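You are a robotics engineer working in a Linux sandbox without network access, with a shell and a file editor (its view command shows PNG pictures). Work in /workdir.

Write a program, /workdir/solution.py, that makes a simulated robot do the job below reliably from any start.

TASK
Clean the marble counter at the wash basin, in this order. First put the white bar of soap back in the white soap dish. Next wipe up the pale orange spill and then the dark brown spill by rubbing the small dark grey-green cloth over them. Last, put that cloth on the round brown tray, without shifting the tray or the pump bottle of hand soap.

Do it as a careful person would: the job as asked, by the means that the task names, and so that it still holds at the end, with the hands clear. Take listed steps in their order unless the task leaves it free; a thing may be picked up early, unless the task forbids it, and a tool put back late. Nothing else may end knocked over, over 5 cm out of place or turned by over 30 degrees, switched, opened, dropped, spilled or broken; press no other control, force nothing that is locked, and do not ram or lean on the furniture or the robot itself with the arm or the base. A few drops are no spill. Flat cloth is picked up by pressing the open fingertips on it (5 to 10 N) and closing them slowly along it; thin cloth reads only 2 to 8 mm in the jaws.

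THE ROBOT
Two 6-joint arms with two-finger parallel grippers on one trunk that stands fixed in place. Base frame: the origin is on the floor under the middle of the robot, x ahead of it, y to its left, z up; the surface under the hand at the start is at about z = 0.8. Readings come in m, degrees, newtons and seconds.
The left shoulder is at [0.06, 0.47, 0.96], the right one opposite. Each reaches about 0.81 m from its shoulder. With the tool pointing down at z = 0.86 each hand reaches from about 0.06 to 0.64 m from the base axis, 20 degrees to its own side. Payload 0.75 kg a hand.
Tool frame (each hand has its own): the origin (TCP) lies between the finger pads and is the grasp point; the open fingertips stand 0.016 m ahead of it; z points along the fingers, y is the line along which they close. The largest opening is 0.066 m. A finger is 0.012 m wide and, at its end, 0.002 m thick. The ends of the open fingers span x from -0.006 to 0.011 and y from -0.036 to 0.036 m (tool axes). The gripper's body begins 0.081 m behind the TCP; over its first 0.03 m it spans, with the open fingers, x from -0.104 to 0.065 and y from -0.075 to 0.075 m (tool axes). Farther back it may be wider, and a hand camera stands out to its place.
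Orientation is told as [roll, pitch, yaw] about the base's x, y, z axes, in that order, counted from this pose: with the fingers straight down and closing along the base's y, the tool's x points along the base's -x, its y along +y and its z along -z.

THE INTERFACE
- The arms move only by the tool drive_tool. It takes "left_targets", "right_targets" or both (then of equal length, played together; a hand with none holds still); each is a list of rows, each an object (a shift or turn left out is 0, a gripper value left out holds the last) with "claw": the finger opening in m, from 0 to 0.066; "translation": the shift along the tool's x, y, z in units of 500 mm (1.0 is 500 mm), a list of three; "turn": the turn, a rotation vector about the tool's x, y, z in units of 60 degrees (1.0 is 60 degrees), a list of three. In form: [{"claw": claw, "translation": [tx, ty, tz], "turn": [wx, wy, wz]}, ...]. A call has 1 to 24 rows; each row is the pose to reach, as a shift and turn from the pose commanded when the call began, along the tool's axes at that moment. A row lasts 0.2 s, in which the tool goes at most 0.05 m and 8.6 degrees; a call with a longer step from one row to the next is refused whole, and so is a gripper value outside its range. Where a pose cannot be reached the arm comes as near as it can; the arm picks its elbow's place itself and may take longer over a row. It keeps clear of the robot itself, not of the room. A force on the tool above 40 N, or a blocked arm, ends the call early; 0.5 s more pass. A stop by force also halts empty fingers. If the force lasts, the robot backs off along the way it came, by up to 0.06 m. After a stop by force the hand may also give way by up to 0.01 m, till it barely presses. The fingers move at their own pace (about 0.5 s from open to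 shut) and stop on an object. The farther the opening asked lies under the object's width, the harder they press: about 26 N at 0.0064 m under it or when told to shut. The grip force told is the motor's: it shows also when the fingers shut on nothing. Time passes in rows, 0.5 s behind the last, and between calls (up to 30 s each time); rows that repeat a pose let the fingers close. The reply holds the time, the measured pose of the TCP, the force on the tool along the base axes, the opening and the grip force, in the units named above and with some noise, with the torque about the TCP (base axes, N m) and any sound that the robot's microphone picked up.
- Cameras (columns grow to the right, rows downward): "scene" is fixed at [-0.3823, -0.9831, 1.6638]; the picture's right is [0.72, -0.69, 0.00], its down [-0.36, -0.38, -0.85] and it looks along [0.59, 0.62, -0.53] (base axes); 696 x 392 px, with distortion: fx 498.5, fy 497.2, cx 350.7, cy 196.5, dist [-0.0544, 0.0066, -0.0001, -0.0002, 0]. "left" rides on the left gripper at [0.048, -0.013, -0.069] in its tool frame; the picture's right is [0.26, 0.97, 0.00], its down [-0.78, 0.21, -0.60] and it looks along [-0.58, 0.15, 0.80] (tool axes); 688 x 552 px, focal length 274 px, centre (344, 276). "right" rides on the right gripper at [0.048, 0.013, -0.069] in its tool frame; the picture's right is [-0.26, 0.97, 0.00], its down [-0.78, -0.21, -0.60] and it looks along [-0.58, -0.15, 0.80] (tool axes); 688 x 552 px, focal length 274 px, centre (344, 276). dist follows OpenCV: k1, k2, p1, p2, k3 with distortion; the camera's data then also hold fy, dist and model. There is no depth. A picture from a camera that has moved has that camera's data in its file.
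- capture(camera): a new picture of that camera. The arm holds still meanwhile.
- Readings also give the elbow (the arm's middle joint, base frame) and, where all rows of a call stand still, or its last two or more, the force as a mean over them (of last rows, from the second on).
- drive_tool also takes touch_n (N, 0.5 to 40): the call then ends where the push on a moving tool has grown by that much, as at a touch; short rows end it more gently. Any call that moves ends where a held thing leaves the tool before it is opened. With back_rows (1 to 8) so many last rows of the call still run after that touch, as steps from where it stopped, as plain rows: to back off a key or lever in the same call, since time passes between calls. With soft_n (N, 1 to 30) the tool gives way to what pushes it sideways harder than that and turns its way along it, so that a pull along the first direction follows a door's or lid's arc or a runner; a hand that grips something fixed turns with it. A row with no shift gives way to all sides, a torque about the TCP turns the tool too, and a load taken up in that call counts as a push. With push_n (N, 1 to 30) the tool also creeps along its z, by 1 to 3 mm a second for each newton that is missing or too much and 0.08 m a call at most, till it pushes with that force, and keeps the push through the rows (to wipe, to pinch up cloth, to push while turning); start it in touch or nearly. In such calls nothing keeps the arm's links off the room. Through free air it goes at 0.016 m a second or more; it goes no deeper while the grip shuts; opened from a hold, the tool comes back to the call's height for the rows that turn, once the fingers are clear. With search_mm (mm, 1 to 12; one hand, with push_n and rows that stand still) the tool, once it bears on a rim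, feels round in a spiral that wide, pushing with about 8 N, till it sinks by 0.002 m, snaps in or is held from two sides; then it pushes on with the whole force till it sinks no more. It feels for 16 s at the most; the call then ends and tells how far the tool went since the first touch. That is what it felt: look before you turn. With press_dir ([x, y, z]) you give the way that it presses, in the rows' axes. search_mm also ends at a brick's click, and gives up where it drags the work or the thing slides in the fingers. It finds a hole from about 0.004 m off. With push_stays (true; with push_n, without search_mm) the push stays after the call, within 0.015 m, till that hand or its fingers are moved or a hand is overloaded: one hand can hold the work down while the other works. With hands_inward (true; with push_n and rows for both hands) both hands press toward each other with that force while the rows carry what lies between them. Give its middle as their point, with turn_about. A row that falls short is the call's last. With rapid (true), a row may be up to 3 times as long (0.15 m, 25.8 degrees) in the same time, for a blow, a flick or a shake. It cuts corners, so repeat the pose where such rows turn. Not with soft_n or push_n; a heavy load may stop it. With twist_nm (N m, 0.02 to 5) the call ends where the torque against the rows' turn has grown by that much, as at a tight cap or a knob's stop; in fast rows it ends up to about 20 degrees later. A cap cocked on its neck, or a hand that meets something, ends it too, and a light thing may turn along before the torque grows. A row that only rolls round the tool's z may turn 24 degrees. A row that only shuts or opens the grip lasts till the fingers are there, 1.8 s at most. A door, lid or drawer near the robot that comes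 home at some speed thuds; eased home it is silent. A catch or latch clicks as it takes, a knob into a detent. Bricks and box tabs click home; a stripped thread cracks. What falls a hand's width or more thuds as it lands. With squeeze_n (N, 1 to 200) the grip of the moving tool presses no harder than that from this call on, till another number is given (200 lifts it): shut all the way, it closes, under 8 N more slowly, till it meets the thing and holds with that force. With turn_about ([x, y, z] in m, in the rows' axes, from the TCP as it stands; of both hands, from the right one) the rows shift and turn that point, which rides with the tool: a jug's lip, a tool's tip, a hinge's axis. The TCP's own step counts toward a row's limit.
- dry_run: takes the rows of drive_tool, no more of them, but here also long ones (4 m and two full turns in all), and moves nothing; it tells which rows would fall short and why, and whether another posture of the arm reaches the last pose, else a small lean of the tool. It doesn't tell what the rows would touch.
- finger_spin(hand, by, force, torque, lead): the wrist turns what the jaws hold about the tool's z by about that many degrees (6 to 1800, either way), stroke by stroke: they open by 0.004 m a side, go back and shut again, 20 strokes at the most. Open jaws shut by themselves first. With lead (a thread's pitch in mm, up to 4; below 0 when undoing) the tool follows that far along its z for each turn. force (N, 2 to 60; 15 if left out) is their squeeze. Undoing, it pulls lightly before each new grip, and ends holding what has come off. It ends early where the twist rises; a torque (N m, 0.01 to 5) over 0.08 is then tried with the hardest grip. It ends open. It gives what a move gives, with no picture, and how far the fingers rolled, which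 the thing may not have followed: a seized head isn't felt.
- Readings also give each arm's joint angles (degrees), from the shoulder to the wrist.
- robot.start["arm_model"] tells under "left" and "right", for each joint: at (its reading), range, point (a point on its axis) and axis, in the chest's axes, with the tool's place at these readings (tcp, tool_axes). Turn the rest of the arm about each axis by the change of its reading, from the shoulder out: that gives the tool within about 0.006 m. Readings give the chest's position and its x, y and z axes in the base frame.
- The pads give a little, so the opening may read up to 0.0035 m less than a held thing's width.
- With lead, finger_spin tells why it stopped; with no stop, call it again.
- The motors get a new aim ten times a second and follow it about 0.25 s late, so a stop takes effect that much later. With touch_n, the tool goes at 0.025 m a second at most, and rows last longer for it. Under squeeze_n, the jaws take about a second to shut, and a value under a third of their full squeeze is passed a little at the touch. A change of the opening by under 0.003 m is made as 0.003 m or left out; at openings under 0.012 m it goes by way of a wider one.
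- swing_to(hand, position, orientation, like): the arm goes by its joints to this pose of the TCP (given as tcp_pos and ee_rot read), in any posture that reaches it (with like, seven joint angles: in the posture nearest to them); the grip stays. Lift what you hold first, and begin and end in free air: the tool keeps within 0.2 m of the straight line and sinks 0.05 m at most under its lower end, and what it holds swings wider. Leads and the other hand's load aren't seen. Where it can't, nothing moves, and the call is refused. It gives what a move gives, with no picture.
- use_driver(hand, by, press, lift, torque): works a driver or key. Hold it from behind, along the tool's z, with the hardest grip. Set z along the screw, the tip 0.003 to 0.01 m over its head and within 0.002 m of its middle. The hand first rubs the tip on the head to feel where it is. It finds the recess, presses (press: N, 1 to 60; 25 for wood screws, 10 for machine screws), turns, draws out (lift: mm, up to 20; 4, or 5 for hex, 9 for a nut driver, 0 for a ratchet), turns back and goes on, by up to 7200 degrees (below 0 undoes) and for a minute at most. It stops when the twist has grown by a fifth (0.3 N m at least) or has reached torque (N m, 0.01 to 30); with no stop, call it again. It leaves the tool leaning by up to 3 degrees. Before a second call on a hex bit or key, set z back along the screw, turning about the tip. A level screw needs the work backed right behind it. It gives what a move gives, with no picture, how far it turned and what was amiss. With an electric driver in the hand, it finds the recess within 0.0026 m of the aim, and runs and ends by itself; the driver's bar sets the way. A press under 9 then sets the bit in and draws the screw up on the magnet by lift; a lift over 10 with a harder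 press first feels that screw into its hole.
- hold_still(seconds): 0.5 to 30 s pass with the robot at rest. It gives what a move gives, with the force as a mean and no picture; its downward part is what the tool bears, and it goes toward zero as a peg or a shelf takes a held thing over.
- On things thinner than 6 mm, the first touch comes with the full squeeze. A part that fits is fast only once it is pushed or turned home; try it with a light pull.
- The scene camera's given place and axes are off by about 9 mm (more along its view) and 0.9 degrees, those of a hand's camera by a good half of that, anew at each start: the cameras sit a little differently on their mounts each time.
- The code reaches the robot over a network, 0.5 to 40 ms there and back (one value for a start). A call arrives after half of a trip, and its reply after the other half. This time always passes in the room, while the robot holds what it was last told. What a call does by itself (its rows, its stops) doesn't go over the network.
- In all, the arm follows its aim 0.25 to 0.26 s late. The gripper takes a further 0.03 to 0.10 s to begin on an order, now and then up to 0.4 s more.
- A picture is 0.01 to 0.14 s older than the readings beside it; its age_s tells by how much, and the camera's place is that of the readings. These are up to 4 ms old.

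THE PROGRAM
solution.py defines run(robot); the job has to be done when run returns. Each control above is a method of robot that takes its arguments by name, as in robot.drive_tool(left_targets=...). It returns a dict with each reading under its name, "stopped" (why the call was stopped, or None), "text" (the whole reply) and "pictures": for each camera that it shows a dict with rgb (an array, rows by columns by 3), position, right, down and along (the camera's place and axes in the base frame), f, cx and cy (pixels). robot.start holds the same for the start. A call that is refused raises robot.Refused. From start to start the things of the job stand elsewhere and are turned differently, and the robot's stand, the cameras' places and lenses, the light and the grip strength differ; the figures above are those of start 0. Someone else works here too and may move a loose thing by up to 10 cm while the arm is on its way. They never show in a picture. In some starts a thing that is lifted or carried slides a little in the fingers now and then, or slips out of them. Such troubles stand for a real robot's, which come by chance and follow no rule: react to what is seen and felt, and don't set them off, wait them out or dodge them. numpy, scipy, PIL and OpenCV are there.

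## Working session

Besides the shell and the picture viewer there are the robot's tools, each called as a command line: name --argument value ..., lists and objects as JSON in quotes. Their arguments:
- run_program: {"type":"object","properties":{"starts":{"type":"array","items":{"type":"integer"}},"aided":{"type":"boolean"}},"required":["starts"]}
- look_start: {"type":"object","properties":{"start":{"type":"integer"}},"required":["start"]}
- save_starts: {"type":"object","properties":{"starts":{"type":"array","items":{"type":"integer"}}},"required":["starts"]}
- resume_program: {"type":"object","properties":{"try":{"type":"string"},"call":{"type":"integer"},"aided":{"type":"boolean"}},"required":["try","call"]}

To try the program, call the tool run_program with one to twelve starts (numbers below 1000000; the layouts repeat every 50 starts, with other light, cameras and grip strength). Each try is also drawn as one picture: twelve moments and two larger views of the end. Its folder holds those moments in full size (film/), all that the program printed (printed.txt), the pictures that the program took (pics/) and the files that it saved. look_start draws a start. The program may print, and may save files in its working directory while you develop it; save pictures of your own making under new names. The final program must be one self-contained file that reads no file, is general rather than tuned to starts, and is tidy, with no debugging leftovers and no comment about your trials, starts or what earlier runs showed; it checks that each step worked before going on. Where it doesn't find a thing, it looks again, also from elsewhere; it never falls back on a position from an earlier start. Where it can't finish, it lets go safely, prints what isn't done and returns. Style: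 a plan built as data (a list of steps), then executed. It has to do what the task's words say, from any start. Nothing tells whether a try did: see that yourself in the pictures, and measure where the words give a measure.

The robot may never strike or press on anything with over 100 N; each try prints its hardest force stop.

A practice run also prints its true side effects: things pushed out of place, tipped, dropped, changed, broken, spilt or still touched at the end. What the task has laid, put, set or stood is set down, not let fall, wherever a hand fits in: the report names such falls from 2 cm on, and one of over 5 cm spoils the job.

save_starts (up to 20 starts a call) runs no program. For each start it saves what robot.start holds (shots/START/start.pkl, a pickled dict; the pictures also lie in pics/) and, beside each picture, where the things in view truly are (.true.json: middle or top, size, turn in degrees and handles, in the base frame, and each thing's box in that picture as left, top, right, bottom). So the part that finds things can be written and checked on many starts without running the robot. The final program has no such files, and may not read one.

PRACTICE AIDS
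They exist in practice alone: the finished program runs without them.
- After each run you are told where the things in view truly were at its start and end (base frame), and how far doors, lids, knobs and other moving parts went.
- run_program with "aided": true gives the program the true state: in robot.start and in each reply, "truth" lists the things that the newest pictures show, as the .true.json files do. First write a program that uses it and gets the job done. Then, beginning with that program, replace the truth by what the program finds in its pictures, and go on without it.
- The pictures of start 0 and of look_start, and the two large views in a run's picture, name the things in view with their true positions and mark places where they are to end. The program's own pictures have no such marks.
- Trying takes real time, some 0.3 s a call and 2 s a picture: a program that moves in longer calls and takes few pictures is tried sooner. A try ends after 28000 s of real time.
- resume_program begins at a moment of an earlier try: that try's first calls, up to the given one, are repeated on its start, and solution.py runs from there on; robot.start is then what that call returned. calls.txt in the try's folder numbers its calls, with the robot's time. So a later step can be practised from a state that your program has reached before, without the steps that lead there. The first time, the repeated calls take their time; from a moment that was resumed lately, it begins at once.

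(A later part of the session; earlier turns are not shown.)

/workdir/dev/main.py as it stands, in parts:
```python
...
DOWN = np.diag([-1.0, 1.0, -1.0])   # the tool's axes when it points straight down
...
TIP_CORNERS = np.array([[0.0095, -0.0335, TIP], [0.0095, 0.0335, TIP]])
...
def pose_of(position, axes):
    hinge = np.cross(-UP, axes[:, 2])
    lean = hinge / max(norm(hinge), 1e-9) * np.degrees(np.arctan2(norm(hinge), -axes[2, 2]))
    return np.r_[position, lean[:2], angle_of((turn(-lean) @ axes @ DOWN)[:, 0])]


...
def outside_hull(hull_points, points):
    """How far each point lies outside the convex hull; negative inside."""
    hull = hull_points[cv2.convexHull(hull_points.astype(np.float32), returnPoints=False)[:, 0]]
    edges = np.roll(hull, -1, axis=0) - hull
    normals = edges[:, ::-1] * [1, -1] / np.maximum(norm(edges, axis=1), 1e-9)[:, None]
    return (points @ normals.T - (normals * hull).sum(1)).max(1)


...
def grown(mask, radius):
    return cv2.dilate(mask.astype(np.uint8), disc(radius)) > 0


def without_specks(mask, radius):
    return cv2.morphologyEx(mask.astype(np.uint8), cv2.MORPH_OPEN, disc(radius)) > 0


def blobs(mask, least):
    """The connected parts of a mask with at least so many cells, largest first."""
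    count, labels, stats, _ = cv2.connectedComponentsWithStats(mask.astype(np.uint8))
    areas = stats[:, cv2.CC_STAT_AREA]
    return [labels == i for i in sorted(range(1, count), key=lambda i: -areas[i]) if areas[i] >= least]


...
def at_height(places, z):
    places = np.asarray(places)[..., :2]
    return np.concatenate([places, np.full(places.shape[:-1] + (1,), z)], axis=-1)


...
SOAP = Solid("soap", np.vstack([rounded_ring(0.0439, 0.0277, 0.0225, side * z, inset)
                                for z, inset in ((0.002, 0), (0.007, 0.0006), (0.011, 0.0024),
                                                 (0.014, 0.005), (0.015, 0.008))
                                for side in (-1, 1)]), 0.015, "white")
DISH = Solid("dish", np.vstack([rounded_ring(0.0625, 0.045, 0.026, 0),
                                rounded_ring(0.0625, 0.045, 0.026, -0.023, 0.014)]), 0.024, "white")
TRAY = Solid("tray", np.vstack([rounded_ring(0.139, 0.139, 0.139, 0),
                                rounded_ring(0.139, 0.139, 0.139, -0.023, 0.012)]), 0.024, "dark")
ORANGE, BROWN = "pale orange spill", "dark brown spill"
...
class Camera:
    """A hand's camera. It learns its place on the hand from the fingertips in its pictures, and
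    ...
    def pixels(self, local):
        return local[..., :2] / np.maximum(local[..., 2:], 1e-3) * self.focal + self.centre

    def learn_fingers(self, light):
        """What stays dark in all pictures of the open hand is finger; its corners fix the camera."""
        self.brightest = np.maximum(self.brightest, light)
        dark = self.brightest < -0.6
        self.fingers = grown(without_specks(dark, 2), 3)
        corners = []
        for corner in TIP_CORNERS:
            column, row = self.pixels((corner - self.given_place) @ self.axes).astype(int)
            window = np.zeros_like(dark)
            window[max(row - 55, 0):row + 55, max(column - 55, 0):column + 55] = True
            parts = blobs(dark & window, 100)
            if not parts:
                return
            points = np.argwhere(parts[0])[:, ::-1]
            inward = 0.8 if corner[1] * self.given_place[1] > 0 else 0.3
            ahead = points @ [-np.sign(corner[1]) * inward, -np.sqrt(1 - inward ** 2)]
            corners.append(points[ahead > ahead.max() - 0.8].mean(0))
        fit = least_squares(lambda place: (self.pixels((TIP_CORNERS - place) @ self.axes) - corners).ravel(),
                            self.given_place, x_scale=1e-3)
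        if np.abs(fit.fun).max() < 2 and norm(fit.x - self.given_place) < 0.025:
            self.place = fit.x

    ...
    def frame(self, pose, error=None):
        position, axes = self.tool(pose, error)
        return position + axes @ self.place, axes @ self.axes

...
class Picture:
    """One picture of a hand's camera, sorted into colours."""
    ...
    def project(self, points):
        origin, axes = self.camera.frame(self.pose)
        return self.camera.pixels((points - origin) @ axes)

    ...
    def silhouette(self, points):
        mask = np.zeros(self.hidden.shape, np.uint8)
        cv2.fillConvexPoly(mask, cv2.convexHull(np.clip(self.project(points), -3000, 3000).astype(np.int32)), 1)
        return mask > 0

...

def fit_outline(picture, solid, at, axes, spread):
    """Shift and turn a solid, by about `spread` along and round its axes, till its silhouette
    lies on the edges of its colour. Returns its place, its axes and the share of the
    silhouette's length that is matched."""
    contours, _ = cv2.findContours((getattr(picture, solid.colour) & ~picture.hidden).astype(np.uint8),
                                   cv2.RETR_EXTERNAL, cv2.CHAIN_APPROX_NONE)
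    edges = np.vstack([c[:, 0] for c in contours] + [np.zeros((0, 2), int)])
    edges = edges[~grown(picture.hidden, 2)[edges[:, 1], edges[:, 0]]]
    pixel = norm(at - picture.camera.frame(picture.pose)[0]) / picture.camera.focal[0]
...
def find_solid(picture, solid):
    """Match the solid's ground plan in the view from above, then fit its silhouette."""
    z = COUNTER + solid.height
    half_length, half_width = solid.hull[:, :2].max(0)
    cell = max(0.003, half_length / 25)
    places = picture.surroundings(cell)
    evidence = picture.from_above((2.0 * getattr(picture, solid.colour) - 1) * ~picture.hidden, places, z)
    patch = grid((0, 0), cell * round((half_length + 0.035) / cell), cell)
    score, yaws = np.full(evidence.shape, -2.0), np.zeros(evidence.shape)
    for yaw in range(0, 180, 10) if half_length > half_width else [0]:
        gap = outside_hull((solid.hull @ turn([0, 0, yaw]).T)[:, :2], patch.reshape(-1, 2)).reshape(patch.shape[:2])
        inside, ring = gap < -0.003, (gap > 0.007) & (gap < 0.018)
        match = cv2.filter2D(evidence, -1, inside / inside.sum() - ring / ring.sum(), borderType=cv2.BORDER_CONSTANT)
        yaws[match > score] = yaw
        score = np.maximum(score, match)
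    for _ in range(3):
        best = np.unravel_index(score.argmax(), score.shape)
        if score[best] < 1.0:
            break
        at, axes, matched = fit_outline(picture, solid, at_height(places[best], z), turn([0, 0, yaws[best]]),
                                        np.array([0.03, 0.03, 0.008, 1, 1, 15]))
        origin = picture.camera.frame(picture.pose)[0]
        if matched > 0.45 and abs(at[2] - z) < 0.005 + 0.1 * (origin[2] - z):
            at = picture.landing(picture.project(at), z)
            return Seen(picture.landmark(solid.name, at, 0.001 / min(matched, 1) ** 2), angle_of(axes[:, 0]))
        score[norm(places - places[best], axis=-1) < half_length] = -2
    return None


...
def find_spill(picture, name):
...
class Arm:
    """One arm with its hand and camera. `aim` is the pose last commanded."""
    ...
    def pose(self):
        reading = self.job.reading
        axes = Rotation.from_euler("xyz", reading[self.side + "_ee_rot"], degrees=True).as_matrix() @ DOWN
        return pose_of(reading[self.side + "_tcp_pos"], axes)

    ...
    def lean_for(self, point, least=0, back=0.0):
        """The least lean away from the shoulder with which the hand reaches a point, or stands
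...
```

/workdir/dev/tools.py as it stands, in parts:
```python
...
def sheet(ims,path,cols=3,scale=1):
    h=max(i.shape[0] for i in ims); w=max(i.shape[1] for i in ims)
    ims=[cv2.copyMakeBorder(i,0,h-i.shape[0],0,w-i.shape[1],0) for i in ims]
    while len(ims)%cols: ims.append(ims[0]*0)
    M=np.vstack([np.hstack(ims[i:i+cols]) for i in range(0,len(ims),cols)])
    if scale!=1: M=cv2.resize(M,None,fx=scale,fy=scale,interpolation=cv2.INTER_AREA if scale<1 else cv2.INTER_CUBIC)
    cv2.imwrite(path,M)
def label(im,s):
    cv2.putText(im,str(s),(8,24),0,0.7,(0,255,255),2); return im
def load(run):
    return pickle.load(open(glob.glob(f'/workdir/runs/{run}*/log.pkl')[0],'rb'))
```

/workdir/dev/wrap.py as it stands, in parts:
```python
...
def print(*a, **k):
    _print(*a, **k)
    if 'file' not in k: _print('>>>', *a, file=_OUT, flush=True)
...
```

View /workdir/viz/a.png

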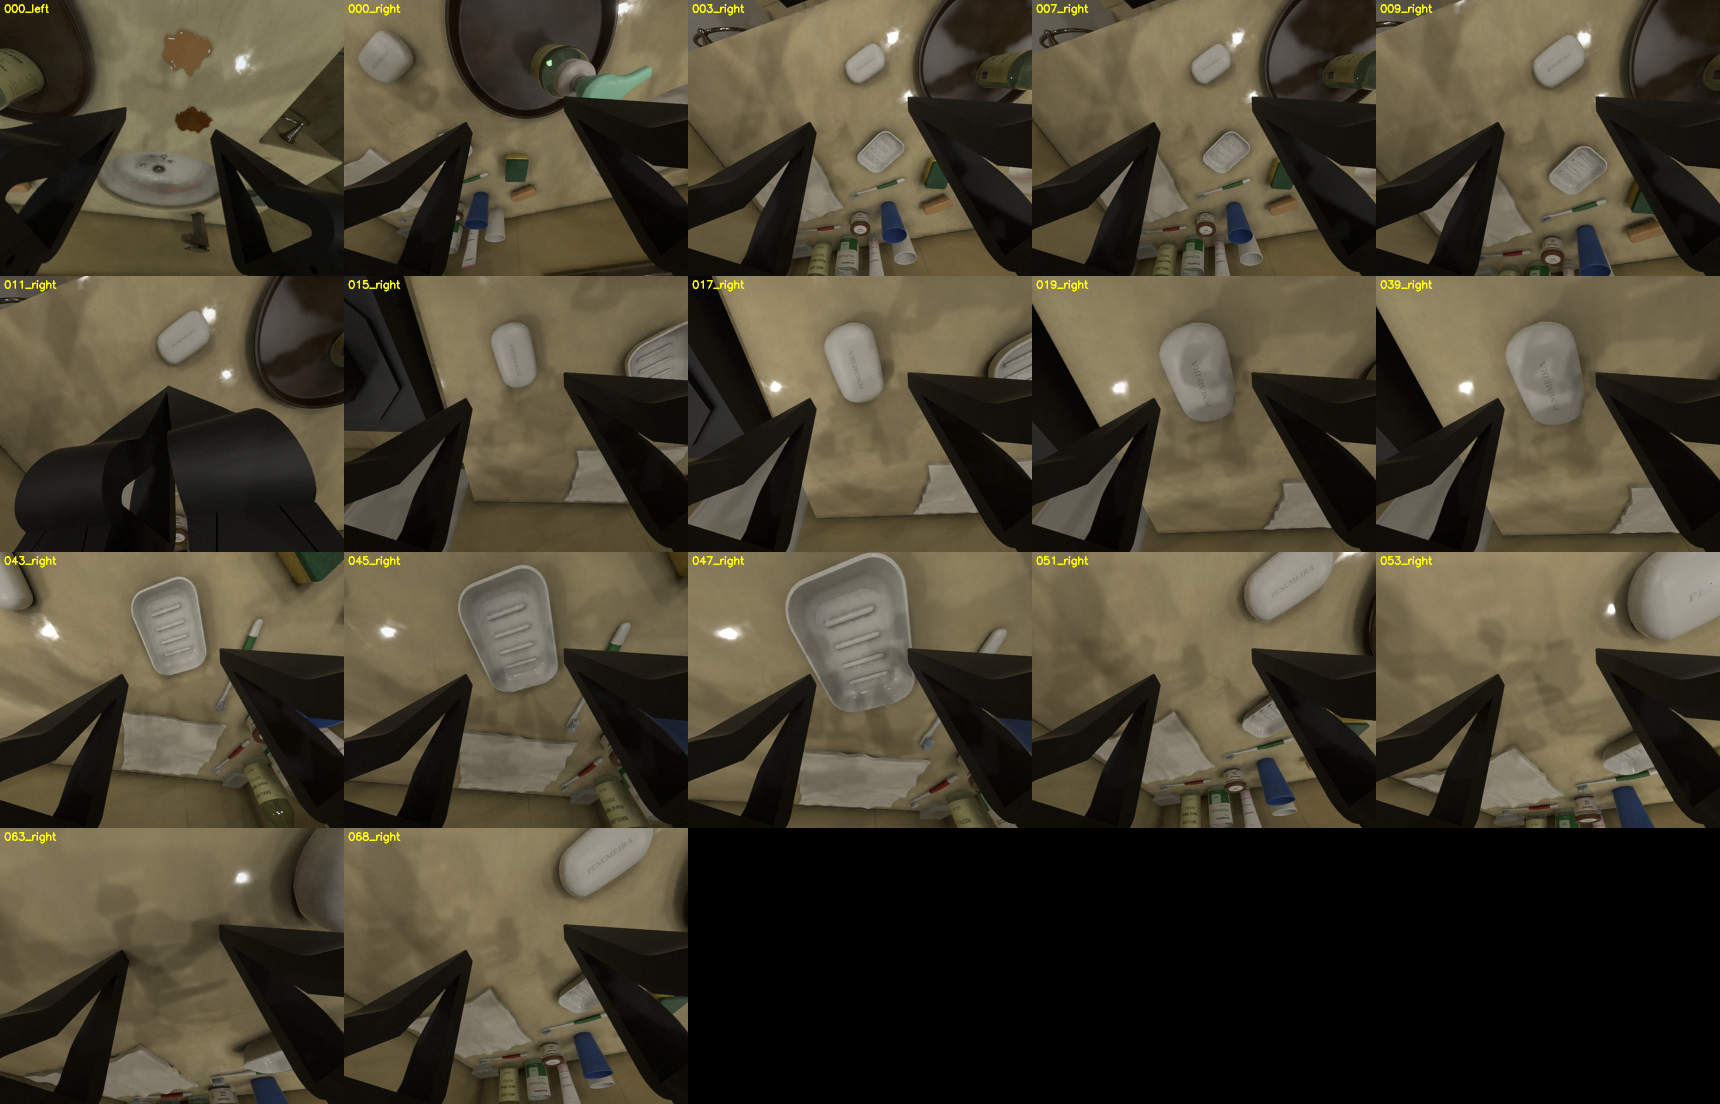

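```bash
cd /workdir; python - <<'EOF'
import re
s=open('dev/main.py').read()
s=s.replace('''    normals = edges[:, ::-1] * [1, -1] / np.maximum(norm(edges, axis=1), 1e-9)[:, None]
    return (points @ normals.T - (normals * hull).sum(1)).max(1)
''','''    lengths = norm(edges, axis=1)
    real = lengths > 0.01 * lengths.mean()
    normals = edges[real, ::-1] * [1, -1] / lengths[real, None]
    return (points @ normals.T - (normals * hull[real]).sum(1)).max(1)
''')
s=s.replace('''        dark = self.brightest < -0.6
        self.fingers = grown(without_specks(dark, 2), 3)
        corners = []
        for corner in TIP_CORNERS:
            column, row = self.pixels((corner - self.given_place) @ self.axes).astype(int)
''','''        dark = self.brightest < -0.6
        expected = self.pixels((TIP_CORNERS - self.given_place) @ self.axes).astype(int)
        low = without_specks(dark, 2) & (np.arange(len(dark)) > expected[:, 1].min() - 40)[:, None]
        self.fingers = grown(sum((part for part in blobs(low, 5000) if part[-1].any()), 0 * low), 3)
        corners = []
        for corner, (column, row) in zip(TIP_CORNERS, expected):
''')
s=s.replace('''        origin = picture.camera.frame(picture.pose)[0]
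        if matched > 0.45''','''        origin = picture.camera.frame(picture.pose)[0]
        sil = picture.silhouette(at + solid.hull @ axes.T); col = getattr(picture, solid.colour); ring = grown(sil, 9) & ~grown(sil, 4) & ~picture.hidden
        DBG.append((solid.name, at, score[best], matched, (at[2] - z) / (origin[2] - z), norm(at[:2] - origin[:2]) / (origin[2] - z), (~picture.hidden)[sil].mean(), col[sil & ~picture.hidden].mean(), col[ring].mean()))
        if matched > 0.45''')
s=s.replace('def fit_outline','DBG = []\ndef fit_outline')
open('/tmp/main_dbg.py','w').write(s)
s=re.sub(r'        sil = picture.silhouette.*\n.*DBG.append.*\n','',s).replace('DBG = []\n','')
open('dev/main.py','w').write(s)
EOF
cat > /tmp/off2.py <<'EOF'
import sys,time; sys.path[:0]=['/tmp','dev']
from main_dbg import *
import pickle, json
np.set_printoptions(precision=3,suppress=True,linewidth=200)
from tools import load
def rp(o,h): return pose_of(o[h+'_tcp_pos'],Rotation.from_euler('xyz',o[h+'_ee_rot'],degrees=True).as_matrix()@DOWN)
N={'soap':'bar of soap','dish':'soap dish','tray':'round tray'}
rows=[]
def test(tag,P,g):
    for S in (SOAP,DISH,TRAY):
        DBG.clear(); find_solid(P,S)
        for d in DBG: rows.append((d[0], norm(d[1][:2]-g(N[d[0]])['centre'][:2])<0.035, tag, np.array(d[2:])))
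for r in('005_start6','005_start8'):
    L=load(r); T=L[0][2]['truth']; g=lambda n:[t for t in T if t['name']==n and 'centre' in t][0]
    cam=Camera(L[0][2]['pictures']['right'],rp(L[0][2],'right'))
    for i,(n,k,o,_) in enumerate(L):
        if 'left_tcp_pos' in o: last=o
        if 'right' in o.get('pictures',{}) and i<55:
            test(f'{r[-1]}.{i}',Picture(cam,o['pictures']['right'],rp(last,'right'),last['right_grip_width']>.064),g)
for s in range(20):
    d=pickle.load(open(f'shots/{s}/start.pkl','rb')); T=sum([json.load(open(f'shots/{s}/pics/000_{c}.true.json'))['things'] for c in('scene','left','right')],[]); g=lambda n:([t for t in T if t['name']==n and 'centre' in t]+[dict(centre=[0,0])])[0]
    cam=Camera(d['pictures']['right'],rp(d,'right')); P=Picture(cam,d['pictures']['right'],rp(d,'right'),True)
    test(f's{s}',P,g)
    cam=Camera(d['pictures']['left'],rp(d,'left')); P=Picture(cam,d['pictures']['left'],rp(d,'left'),True); row=[]
    for n in(ORANGE,BROWN):
        x=find_spill(P,n); row+=[n[:6],'-' if x is None else f"{(x.at[:2]-g('round tray')['centre'][:2]+[.38,-.22]).round(3)} {len(x.cells)*.04:.0f}"]
    print(s,*row)
print('score matched dz/h slope vis inside ring')
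for r in sorted(rows,key=lambda r:r[:2]): print(*r)
EOF
python /tmp/off2.py
```

```text
0 pale o [0.311 0.056] 23 dark b [0.428 0.107] 36
1 pale o [0.319 0.075] 32 dark b [0.439 0.132] 38
2 pale o [0.323 0.074] 27 dark b [0.452 0.125] 42
3 pale o [0.31  0.052] 30 dark b [0.432 0.11 ] 37
4 pale o [0.333 0.06 ] 30 dark b [0.457 0.119] 42
5 pale o [0.328 0.058] 32 dark b [0.456 0.107] 42
6 pale o [0.308 0.065] 31 dark b [0.425 0.119] 34
7 pale o [0.323 0.071] 31 dark b [0.442 0.131] 38
8 pale o [0.315 0.061] 28 dark b -
9 pale o [0.315 0.062] 31 dark b [0.431 0.128] 37
10 pale o [0.309 0.062] 31 dark b [0.425 0.122] 35
11 pale o [0.325 0.056] 32 dark b [0.45  0.109] 40
12 pale o [0.31  0.053] 24 dark b [0.424 0.118] 35
13 pale o [0.319 0.078] 25 dark b [0.439 0.127] 37
14 pale o [0.317 0.066] 30 dark b [0.429 0.132] 36
15 pale o [0.341 0.054] 26 dark b [0.457 0.113] 36
16 pale o [0.305 0.066] 33 dark b [0.422 0.122] 35
17 pale o [0.326 0.057] 31 dark b [0.448 0.115] 39
18 pale o [0.322 0.067] 30 dark b [0.444 0.119] 37
19 pale o [0.306 0.049] 32 dark b [0.424 0.108] 35
score matched dz/h slope vis inside ring
dish False 6.0 [1.043  0.2517 0.0074 0.7664 1.     0.4492 0.    ]
dish False 6.10 [ 1.006   0.5209 -0.0122  1.2881  0.9823  0.9735  0.3994]
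dish False 6.44 [ 1.1901  0.6086 -0.2418  1.7982  0.763   0.9658  0.    ]
dish False 6.46 [1.1238 0.3946 0.2514 2.3895 0.797  0.9782 0.1803]
dish False 8.0 [ 1.3152  0.3809 -0.041   0.2981  0.9975  0.9262  0.2934]
dish False 8.46 [1.1182 0.4064 0.0654 2.6565 0.9687 0.9818 0.4716]
dish False s0 [1.176  0.422  0.0716 0.1416 1.     0.9839 0.5078]
dish False s1 [1.4364 0.3498 0.082  0.13   1.     0.9348 0.33  ]
dish False s1 [ 1.256   0.593  -0.0193  1.1102  0.6459  0.9617  0.072 ]
dish False s3 [ 1.3784  0.3118 -0.006   0.2561  0.977   0.9206  0.2969]
dish False s6 [1.043  0.2517 0.0074 0.7664 1.     0.4492 0.    ]
dish False s7 [1.145  0.3572 0.2569 1.217  0.9853 0.9813 0.4657]
dish False s8 [ 1.3152  0.3809 -0.041   0.2981  0.9975  0.9262  0.2934]
dish False s9 [1.1928 0.3525 0.215  0.2557 0.9902 0.9708 0.2922]
dish False s9 [1.0583 0.1901 0.0424 0.1477 0.9786 0.9812 0.4811]
dish False s10 [1.1521 0.2849 0.2332 1.3026 0.8589 0.9547 0.31  ]
dish False s11 [1.6961 0.7989 0.0077 1.7993 0.9393 0.9543 0.    ]
dish False s13 [1.1468 0.3943 0.2599 1.0849 0.5774 0.878  0.0029]
dish False s15 [1.0518 0.5439 0.1648 1.4143 0.9508 0.9222 0.437 ]
dish False s17 [1.0784 0.2596 0.1346 0.2571 0.9813 0.8507 0.1713]
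dish False s17 [1.0649 0.1538 0.241  1.3479 0.7017 0.7925 0.5008]
dish False s18 [1.3632 0.271  0.0018 0.2012 0.9965 0.9684 0.3687]
dish False s18 [1.1394 0.308  0.1021 1.3311 0.9906 0.9803 0.4339]
dish True 6.3 [ 1.9998  0.8921 -0.0046  0.5867  1.      0.9701  0.    ]
dish True 6.6 [ 2.      0.8936 -0.0014  0.5934  1.      0.9666  0.    ]
dish True 6.8 [ 1.9999  0.9136 -0.0067  0.792   1.      0.9697  0.    ]
dish True 6.37 [ 2.      1.0329 -0.0074  0.2395  1.      0.9839  0.    ]
dish True 6.39 [ 1.8496  1.0286 -0.0204  0.3077  1.      0.9895  0.    ]
dish True 6.41 [ 1.635   0.9013 -0.0251  0.4083  0.9898  0.9913  0.    ]
dish True 8.3 [2.     0.9363 0.0237 0.6238 1.     0.9728 0.    ]
dish True 8.6 [2.     0.9385 0.0244 0.62   1.     0.9691 0.    ]
dish True 8.8 [ 1.9944  0.9437 -0.0076  0.7546  1.      0.9696  0.    ]
dish True 8.13 [2.     0.9169 0.0312 1.1687 1.     0.9694 0.    ]
dish True 8.15 [ 1.9409  0.853  -0.0065  1.645   1.      0.9699  0.0104]
dish True 8.17 [ 1.7072  0.5956 -0.0077  2.2125  0.9924  0.8595  0.    ]
dish True 8.34 [ 1.6549  0.599  -0.005   2.3341  0.9943  0.8466  0.    ]
dish True 8.37 [ 1.9406  1.0365 -0.0176  0.2401  1.      0.9852  0.    ]
dish True 8.39 [ 1.8211  0.9853 -0.0262  0.2873  1.      0.9899  0.0309]
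dish True 8.41 [ 1.6127  0.8823 -0.0274  0.3721  0.992   0.9937  0.    ]
dish True 8.44 [ 1.4942  0.6313 -0.0053  1.1255  0.811   0.9775  0.    ]
dish True 8.46 [ 1.3562  0.4251 -0.0638  2.3327  0.8007  0.8914  0.0006]
dish True s2 [ 1.446   0.7681 -0.0479  0.8027  0.6897  0.938   0.    ]
dish True s5 [1.4317 0.6069 0.1689 1.0738 0.8111 0.9662 0.0316]
dish True s7 [ 1.1186  0.5754 -0.0896  1.2123  0.7236  0.9496  0.045 ]
dish True s9 [ 1.0169  0.4281 -0.0067  0.8884  0.3265  0.9322  0.    ]
dish True s12 [ 1.3701  0.6706 -0.0181  0.8406  0.676   0.9518  0.    ]
dish True s16 [ 1.1862  0.7078 -0.0444  0.861   0.5191  0.9403  0.    ]
dish True s19 [ 1.231   0.5729 -0.0358  1.1325  0.6271  0.9801  0.    ]
soap False 6.37 [1.3942 0.5923 0.0455 0.3654 1.     0.9875 0.3651]
soap False 6.39 [1.3554 0.6617 0.0248 0.0914 1.     0.9843 0.313 ]
soap False 6.41 [1.2401 0.4751 0.0583 0.5899 0.9909 0.9937 0.4478]
soap False 6.46 [1.1328 0.3963 0.0483 2.666  0.822  0.8568 0.0768]
soap False 6.46 [1.0544 0.3511 0.2827 2.024  0.9812 0.9114 0.2391]
soap False 8.37 [1.4084 0.6773 0.1556 0.1439 1.     0.981  0.2939]
soap False 8.37 [1.3663 0.6039 0.0883 0.3267 1.     0.9874 0.3656]
soap False 8.39 [1.3729 0.673  0.1566 0.1428 1.     0.9825 0.2981]
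soap False 8.39 [1.2891 0.5641 0.0917 0.4102 1.     0.9913 0.4361]
soap False 8.41 [1.2403 0.4972 0.0949 0.5206 0.994  0.9946 0.4486]
soap False 8.46 [1.2929 0.3807 0.0597 1.8527 0.8468 0.9775 0.3623]
soap False 8.46 [1.0511 0.4037 0.3739 1.7766 0.9906 0.9555 0.2956]
soap False s5 [ 1.1592  0.2618 -0.0023  1.7974  0.8674  0.7623  0.6018]
soap False s5 [1.1585 0.3041 0.0006 0.251  0.9884 0.9702 0.4803]
soap False s5 [1.1247 0.5835 0.2396 0.9177 1.     0.9612 0.1506]
soap False s10 [ 1.3306  0.6959 -0.319   1.3705  0.9911  0.8065  0.    ]
soap False s11 [ 1.4555  0.5943 -0.1252  1.39    1.      0.9431  0.2368]
soap False s11 [1.2733 0.8014 0.3416 1.1604 1.     0.9564 0.1749]
soap False s11 [1.2017 0.7639 0.204  0.9452 0.9843 0.9549 0.    ]
soap False s13 [1.6036 0.7    0.0071 0.8129 1.     0.9025 0.0673]
soap False s15 [1.9279 0.8927 0.079  0.8193 1.     0.9055 0.    ]
soap True 6.0 [ 1.9788  0.926  -0.0044  0.8514  1.      0.9691  0.    ]
soap True 6.3 [ 1.916   0.9467 -0.0075  0.1053  1.      0.9581  0.0458]
soap True 6.6 [ 1.882   0.9307 -0.0101  0.0886  1.      0.9628  0.0713]
soap True 6.8 [ 1.9174  0.8667 -0.0224  0.1078  1.      0.9703  0.1044]
soap True 6.10 [ 1.9366  0.8582 -0.0057  0.12    1.      0.9735  0.1035]
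soap True 6.13 [ 2.      1.0233 -0.0151  0.2627  1.      0.9709  0.    ]
soap True 6.15 [ 2.      1.019  -0.0456  0.3331  1.      0.9784  0.    ]
soap True 6.17 [ 1.9908  1.0242 -0.0482  0.4216  1.      0.9795  0.    ]
soap True 6.34 [ 1.9792  1.0172 -0.0192  0.4074  1.      0.9813  0.    ]
soap True 6.44 [1.6192 0.6443 0.0128 0.5569 0.9861 0.9857 0.0276]
soap True 8.0 [ 1.9968  0.9549 -0.0344  0.9608  1.      0.9526  0.    ]
soap True 8.3 [ 2.      0.9843 -0.0188  0.0622  1.      0.9598  0.    ]
soap True 8.6 [ 2.      0.9897 -0.0168  0.0839  1.      0.9624  0.    ]
soap True 8.8 [ 2.      0.9862 -0.0292  0.0884  1.      0.9663  0.    ]
soap True 8.10 [ 1.886   0.9939 -0.0135  0.0654  1.      0.973   0.    ]
soap True 8.13 [ 2.      1.032  -0.0033  0.2145  1.      0.9726  0.    ]
soap True 8.15 [ 2.      1.0306 -0.0286  0.3123  1.      0.9805  0.    ]
soap True 8.17 [ 1.9719  1.027  -0.0534  0.4082  1.      0.9805  0.    ]
soap True 8.34 [ 1.9565  1.042  -0.0437  0.4304  1.      0.9826  0.    ]
soap True 8.44 [ 1.6831  0.8222 -0.0336  0.4692  0.9928  0.9861  0.0752]
soap True s0 [ 1.9996  0.94   -0.0999  0.9402  1.      0.9646  0.    ]
soap True s1 [ 2.      0.9257 -0.0557  0.9099  1.      0.9483  0.    ]
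soap True s2 [ 1.7872  1.0253 -0.02    0.5455  1.      0.965   0.    ]
soap True s3 [ 1.8846  0.9109 -0.0564  0.7402  1.      0.9481  0.    ]
soap True s4 [ 1.8422  0.9479 -0.0065  1.2037  1.      0.9322  0.    ]
soap True s6 [ 1.9788  0.926  -0.0044  0.8514  1.      0.9691  0.    ]
soap True s7 [ 1.9816  0.9737 -0.073   0.6833  1.      0.9526  0.    ]
soap True s8 [ 1.9968  0.9549 -0.0344  0.9608  1.      0.9526  0.    ]
soap True s9 [ 2.      0.9546 -0.0419  0.8381  1.      0.9587  0.    ]
soap True s10 [ 1.1681  0.4782 -0.0466  1.0764  0.6178  0.9148  0.    ]
soap True s12 [ 1.6174  0.7638 -0.0355  0.2996  0.9812  0.9829  0.    ]
soap True s14 [ 1.9627  0.9465 -0.0052  0.8244  1.      0.9708  0.    ]
soap True s16 [ 1.9964  0.9597 -0.0892  0.9652  1.      0.9524  0.    ]
soap True s17 [ 1.9933  0.9173 -0.0621  0.9662  1.      0.9504  0.    ]
soap True s18 [ 2.      0.9825 -0.0388  0.5627  1.      0.9571  0.    ]
soap True s19 [1.9248 1.0048 0.03   0.993  1.     0.9591 0.    ]
tray True 8.0 [1.1359 0.3644 0.0244 0.1828 0.7113 0.9589 0.0113]
tray True s1 [ 1.6153  0.7695 -0.0017  0.2612  0.9579  0.956   0.0046]
tray True s2 [1.1996 0.3913 0.0049 0.2473 0.8824 0.946  0.0092]
tray True s3 [1.0924 0.3592 0.0116 0.2655 0.6615 0.9715 0.0411]
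tray True s8 [1.1359 0.3644 0.0244 0.1828 0.7113 0.9589 0.0113]
tray True s9 [ 1.3967  0.5928 -0.0082  0.1784  0.9568  0.9517  0.    ]
tray True s13 [1.0963 0.4888 0.0023 0.3795 0.5048 0.9389 0.0355]
tray True s15 [1.8188 0.9269 0.0249 0.4998 1.     0.9401 0.005 ]
tray True s16 [1.0393 0.3153 0.0096 0.222  0.8435 0.9212 0.    ]
tray True s17 [1.2351 0.4972 0.0014 0.0938 0.9868 0.9332 0.0055]
tray True s19 [ 1.0275  0.2755 -0.0077  0.3703  0.8164  0.9702  0.0073]
```

```bash
cd /workdir; cat > /tmp/v.py <<'EOF'
import sys,time; sys.path[:0]=['/tmp','dev']
from main_dbg import *
import pickle, json
from tools import *
def rp(o,h): return pose_of(o[h+'_tcp_pos'],Rotation.from_euler('xyz',o[h+'_ee_rot'],degrees=True).as_matrix()@DOWN)
ims=[]
for s in (11,13,15,8,17,5):
    h='left' if s==8 else 'right'
    d=pickle.load(open(f'shots/{s}/start.pkl','rb'))
    cam=Camera(d['pictures'][h],rp(d,h)); P=Picture(cam,d['pictures'][h],rp(d,h),True)
    im=d['pictures'][h]['rgb'][:,:,::-1].copy()
    for S in (SOAP,TRAY):
        DBG.clear(); find_solid(P,S)
        for x in DBG: cv2.circle(im,tuple(P.project(x[1]).astype(int)),6,(0,0,255) if S is SOAP else (255,0,0),2)
    for m,c in((P.white,(0,255,0)),(P.hidden,(255,0,255))):
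        cv2.drawContours(im,cv2.findContours(m.astype(np.uint8),cv2.RETR_LIST,cv2.CHAIN_APPROX_NONE)[0],-1,c,1)
    ims.append(label(im,s))
sheet(ims,'viz/a.png',3,0.8)
EOF
python /tmp/v.py
```

```text
(no output)
```

View /workdir/viz/a.png

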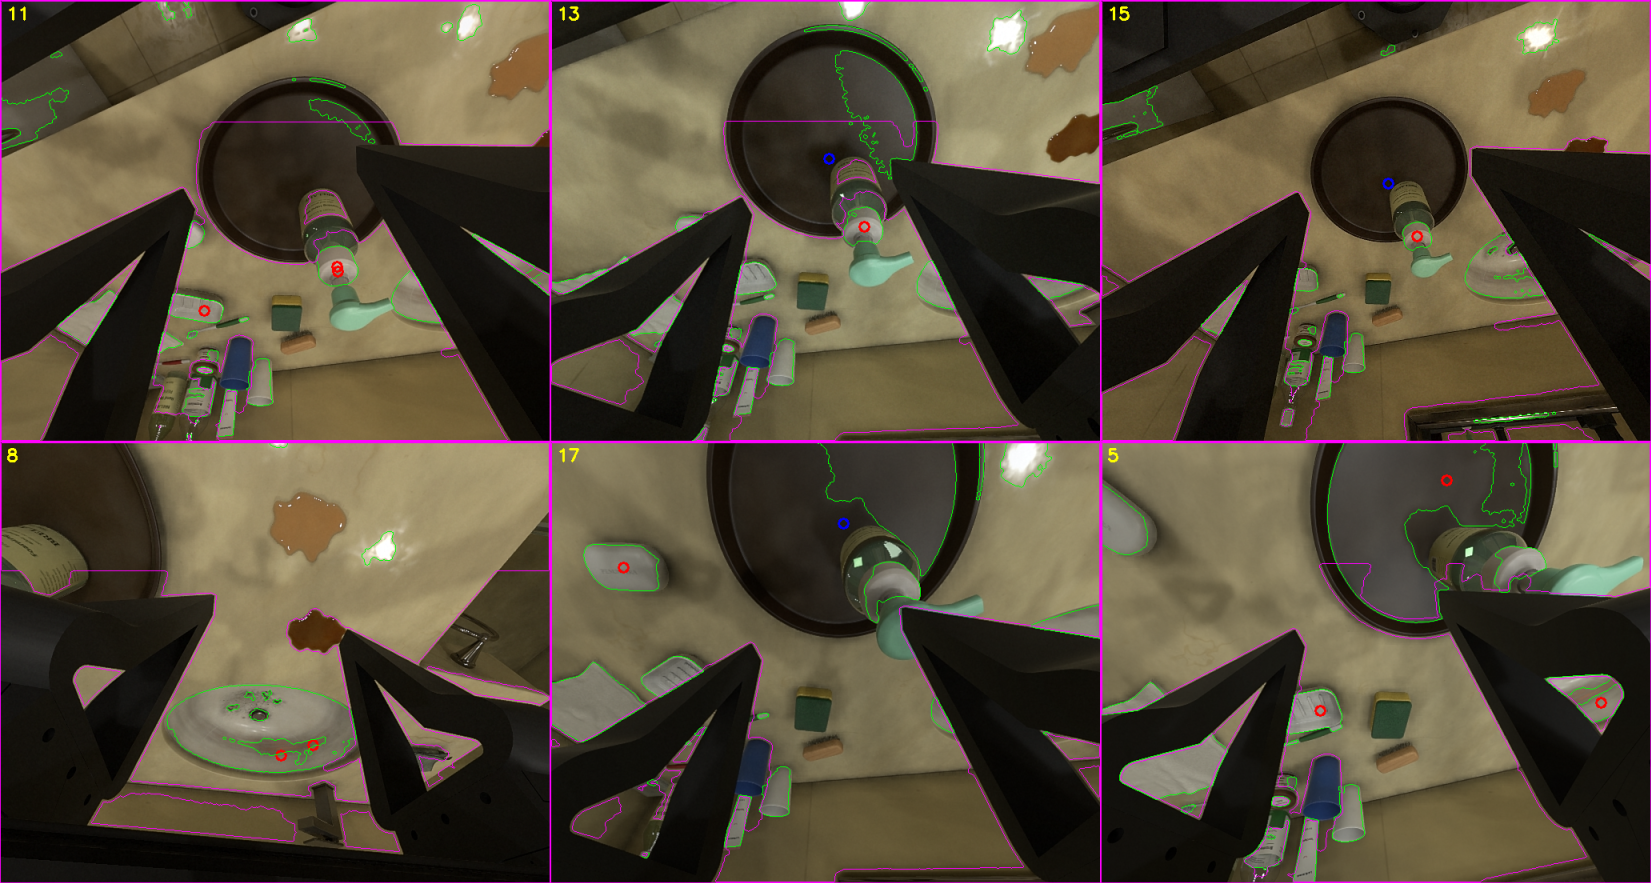

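```bash
cd /workdir; cat > /tmp/r.py <<'EOF'
import sys; sys.path[:0]=['dev']
from main import *
import pickle, json
np.set_printoptions(precision=3,suppress=True,linewidth=200)
class J: pass
for s in range(20):
    d=pickle.load(open(f'shots/{s}/start.pkl','rb')); T=sum([json.load(open(f'shots/{s}/pics/000_{c}.true.json'))['things'] for c in('scene','left','right')],[]); g=lambda n:([t for t in T if t['name']==n and 'centre' in t]+[dict(centre=[0,0,0],yaw=0)])[0]
    j=J(); j.robot=J(); j.robot.start=j.reading=d
    L,R=Arm(j,'left'),Arm(j,'right')
    di=np.array(g('soap dish')['centre']); tr=np.array(g('round tray')['centre']); so=np.array(g('bar of soap')['centre']); cl=np.array(g('cleaning cloth')['centre'])
    print(s,'sh',L.shoulder,'soap',so[:2],round(g('bar of soap')['yaw']),'dish',di[:2],round(g('soap dish')['yaw']),'lean',R.lean_for(at_height(di,.835)),R.lean_for(at_height(di,.89)),'tray',tr[:2],L.lean_for(at_height(tr[:2]+[-.055,.04],.85)),L.lean_for(at_height(tr[:2]+[-.055,.04],.9)),'cloth',cl[:2],L.lean_for(at_height(cl,.82)), 'z',L.pose[2],R.pose[:3])
EOF
python /tmp/r.py; grep -o '"goal[^}]*}' shots/0/pics/000_scene.true.json | head; python -c "
import json
for t in json.load(open('/workdir/shots/0/pics/000_scene.true.json'))['things']:
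    if 'goal' in t['name'] or 'cloth' in t['name']: print(t)"
```

```text
0 sh [0.06 0.47 0.96] soap [ 0.355 -0.57 ] 46 dish [ 0.556 -0.529] -75 lean 0 0 tray [ 0.38 -0.22] 34 36 cloth [0.694 0.461] 13 z 1.0415 [ 0.414 -0.337  1.016]
1 sh [0.06 0.47 0.96] soap [ 0.319 -0.542] -55 dish [0 0] 0 lean 0 0 tray [ 0.38 -0.22] 34 36 cloth [0.695 0.461] 13 z 1.0328 [ 0.335 -0.251  1.107]
2 sh [0.06 0.47 0.96] soap [ 0.257 -0.472] -113 dish [ 0.526 -0.501] -130 lean 0 0 tray [ 0.38 -0.22] 34 36 cloth [0.695 0.461] 13 z 1.0489 [ 0.366 -0.306  1.108]
3 sh [0.06 0.47 0.96] soap [ 0.376 -0.45 ] -153 dish [ 0.545 -0.524] 84 lean 0 0 tray [ 0.43 -0.22] 41 43 cloth [0.744 0.461] 28 z 1.0425 [ 0.386 -0.235  1.05 ]
4 sh [0.06 0.47 0.96] soap [ 0.428 -0.496] -159 dish [0 0] 0 lean 0 0 tray [ 0.43 -0.22] 41 43 cloth [0.745 0.461] 28 z 1.0488 [ 0.308 -0.175  1.083]
5 sh [0.06 0.47 0.96] soap [ 0.337 -0.558] 30 dish [ 0.657 -0.472] -94 lean 3 6 tray [ 0.43 -0.22] 41 43 cloth [0.744 0.461] 28 z 0.9914 [ 0.449 -0.32   1.031]
6 sh [0.06 0.47 0.96] soap [ 0.33  -0.469] 108 dish [ 0.553 -0.482] 123 lean 0 0 tray [ 0.38 -0.22] 34 36 cloth [0.695 0.461] 13 z 0.9902 [ 0.409 -0.27   1.032]
7 sh [0.06 0.47 0.96] soap [ 0.416 -0.507] 94 dish [ 0.556 -0.608] -52 lean 0 0 tray [ 0.38 -0.27] 51 53 cloth [0.695 0.411] 14 z 0.9908 [ 0.419 -0.307  1.062]
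8 sh [0.06 0.47 0.96] soap [ 0.36 -0.5 ] -166 dish [ 0.539 -0.539] 42 lean 0 0 tray [ 0.38 -0.22] 34 36 cloth [0.695 0.461] 13 z 0.9907 [ 0.357 -0.218  1.052]
9 sh [0.06 0.47 0.96] soap [ 0.297 -0.562] 39 dish [ 0.511 -0.519] -142 lean 0 0 tray [ 0.38 -0.27] 51 53 cloth [0.695 0.411] 14 z 1.0282 [ 0.37  -0.308  1.082]
10 sh [0.06 0.47 0.96] soap [ 0.395 -0.386] -67 dish [0 0] 0 lean 0 0 tray [ 0.38 -0.17] 20 23 cloth [0.695 0.511] 14 z 1.0173 [ 0.267 -0.113  1.081]
11 sh [0.06 0.47 0.96] soap [ 0.429 -0.371] 16 dish [0 0] 0 lean 0 0 tray [ 0.43 -0.17] 27 29 cloth [0.745 0.511] 28 z 1.0123 [ 0.317 -0.159  1.039]
12 sh [0.06 0.47 0.96] soap [ 0.331 -0.479] 172 dish [ 0.513 -0.593] -169 lean 0 0 tray [ 0.38 -0.27] 51 53 cloth [0.695 0.411] 14 z 1.044 [ 0.419 -0.405  1.039]
13 sh [0.06 0.47 0.96] soap [ 0.453 -0.418] -109 dish [ 0.59  -0.404] 91 lean 0 0 tray [ 0.38 -0.17] 20 23 cloth [0.694 0.511] 13 z 1.0751 [ 0.317 -0.158  1.045]
14 sh [0.06 0.47 0.96] soap [ 0.316 -0.479] 34 dish [ 0.535 -0.517] -71 lean 0 0 tray [ 0.38 -0.22] 34 36 cloth [0.694 0.461] 13 z 1.0264 [ 0.399 -0.262  1.046]
15 sh [0.06 0.47 0.96] soap [ 0.455 -0.517] 114 dish [0 0] 0 lean 0 0 tray [ 0.43 -0.22] 41 43 cloth [0.744 0.461] 28 z 1.0539 [ 0.29  -0.203  1.12 ]
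16 sh [0.06 0.47 0.96] soap [ 0.362 -0.584] -4 dish [ 0.55  -0.467] -173 lean 0 0 tray [ 0.38 -0.22] 34 36 cloth [0.695 0.461] 13 z 1.0145 [ 0.4   -0.274  1.067]
17 sh [0.06 0.47 0.96] soap [ 0.366 -0.488] 76 dish [ 0.55 -0.54] 108 lean 0 0 tray [ 0.38 -0.22] 34 36 cloth [0.694 0.461] 13 z 1.0505 [ 0.402 -0.237  1.031]
18 sh [0.06 0.47 0.96] soap [ 0.433 -0.497] -177 dish [ 0.599 -0.559] 77 lean 0 0 tray [ 0.38 -0.22] 34 36 cloth [0.695 0.461] 13 z 0.9917 [ 0.429 -0.365  1.043]
19 sh [0.06 0.47 0.96] soap [ 0.409 -0.621] -129 dish [ 0.573 -0.532] -12 lean 0 0 tray [ 0.38 -0.27] 51 53 cloth [0.694 0.411] 14 z 0.9918 [ 0.371 -0.382  1.025]
{'name': 'cleaning cloth', 'centre': [0.694, 0.461, 0.81], 'corners': [[0.738, 0.404, 0.809], [0.727, 0.53, 0.814], [0.648, 0.525, 0.822], [0.664, 0.397, 0.806]], 'top_z': 0.829, 'own_corners': [[0.642, 0.517, 0.818], [0.648, 0.525, 0.822], [0.726, 0.52, 0.803], [0.723, 0.514, 0.801]], 'lies_open': 0.18, 'box': [285, 136, 315, 155]}
```

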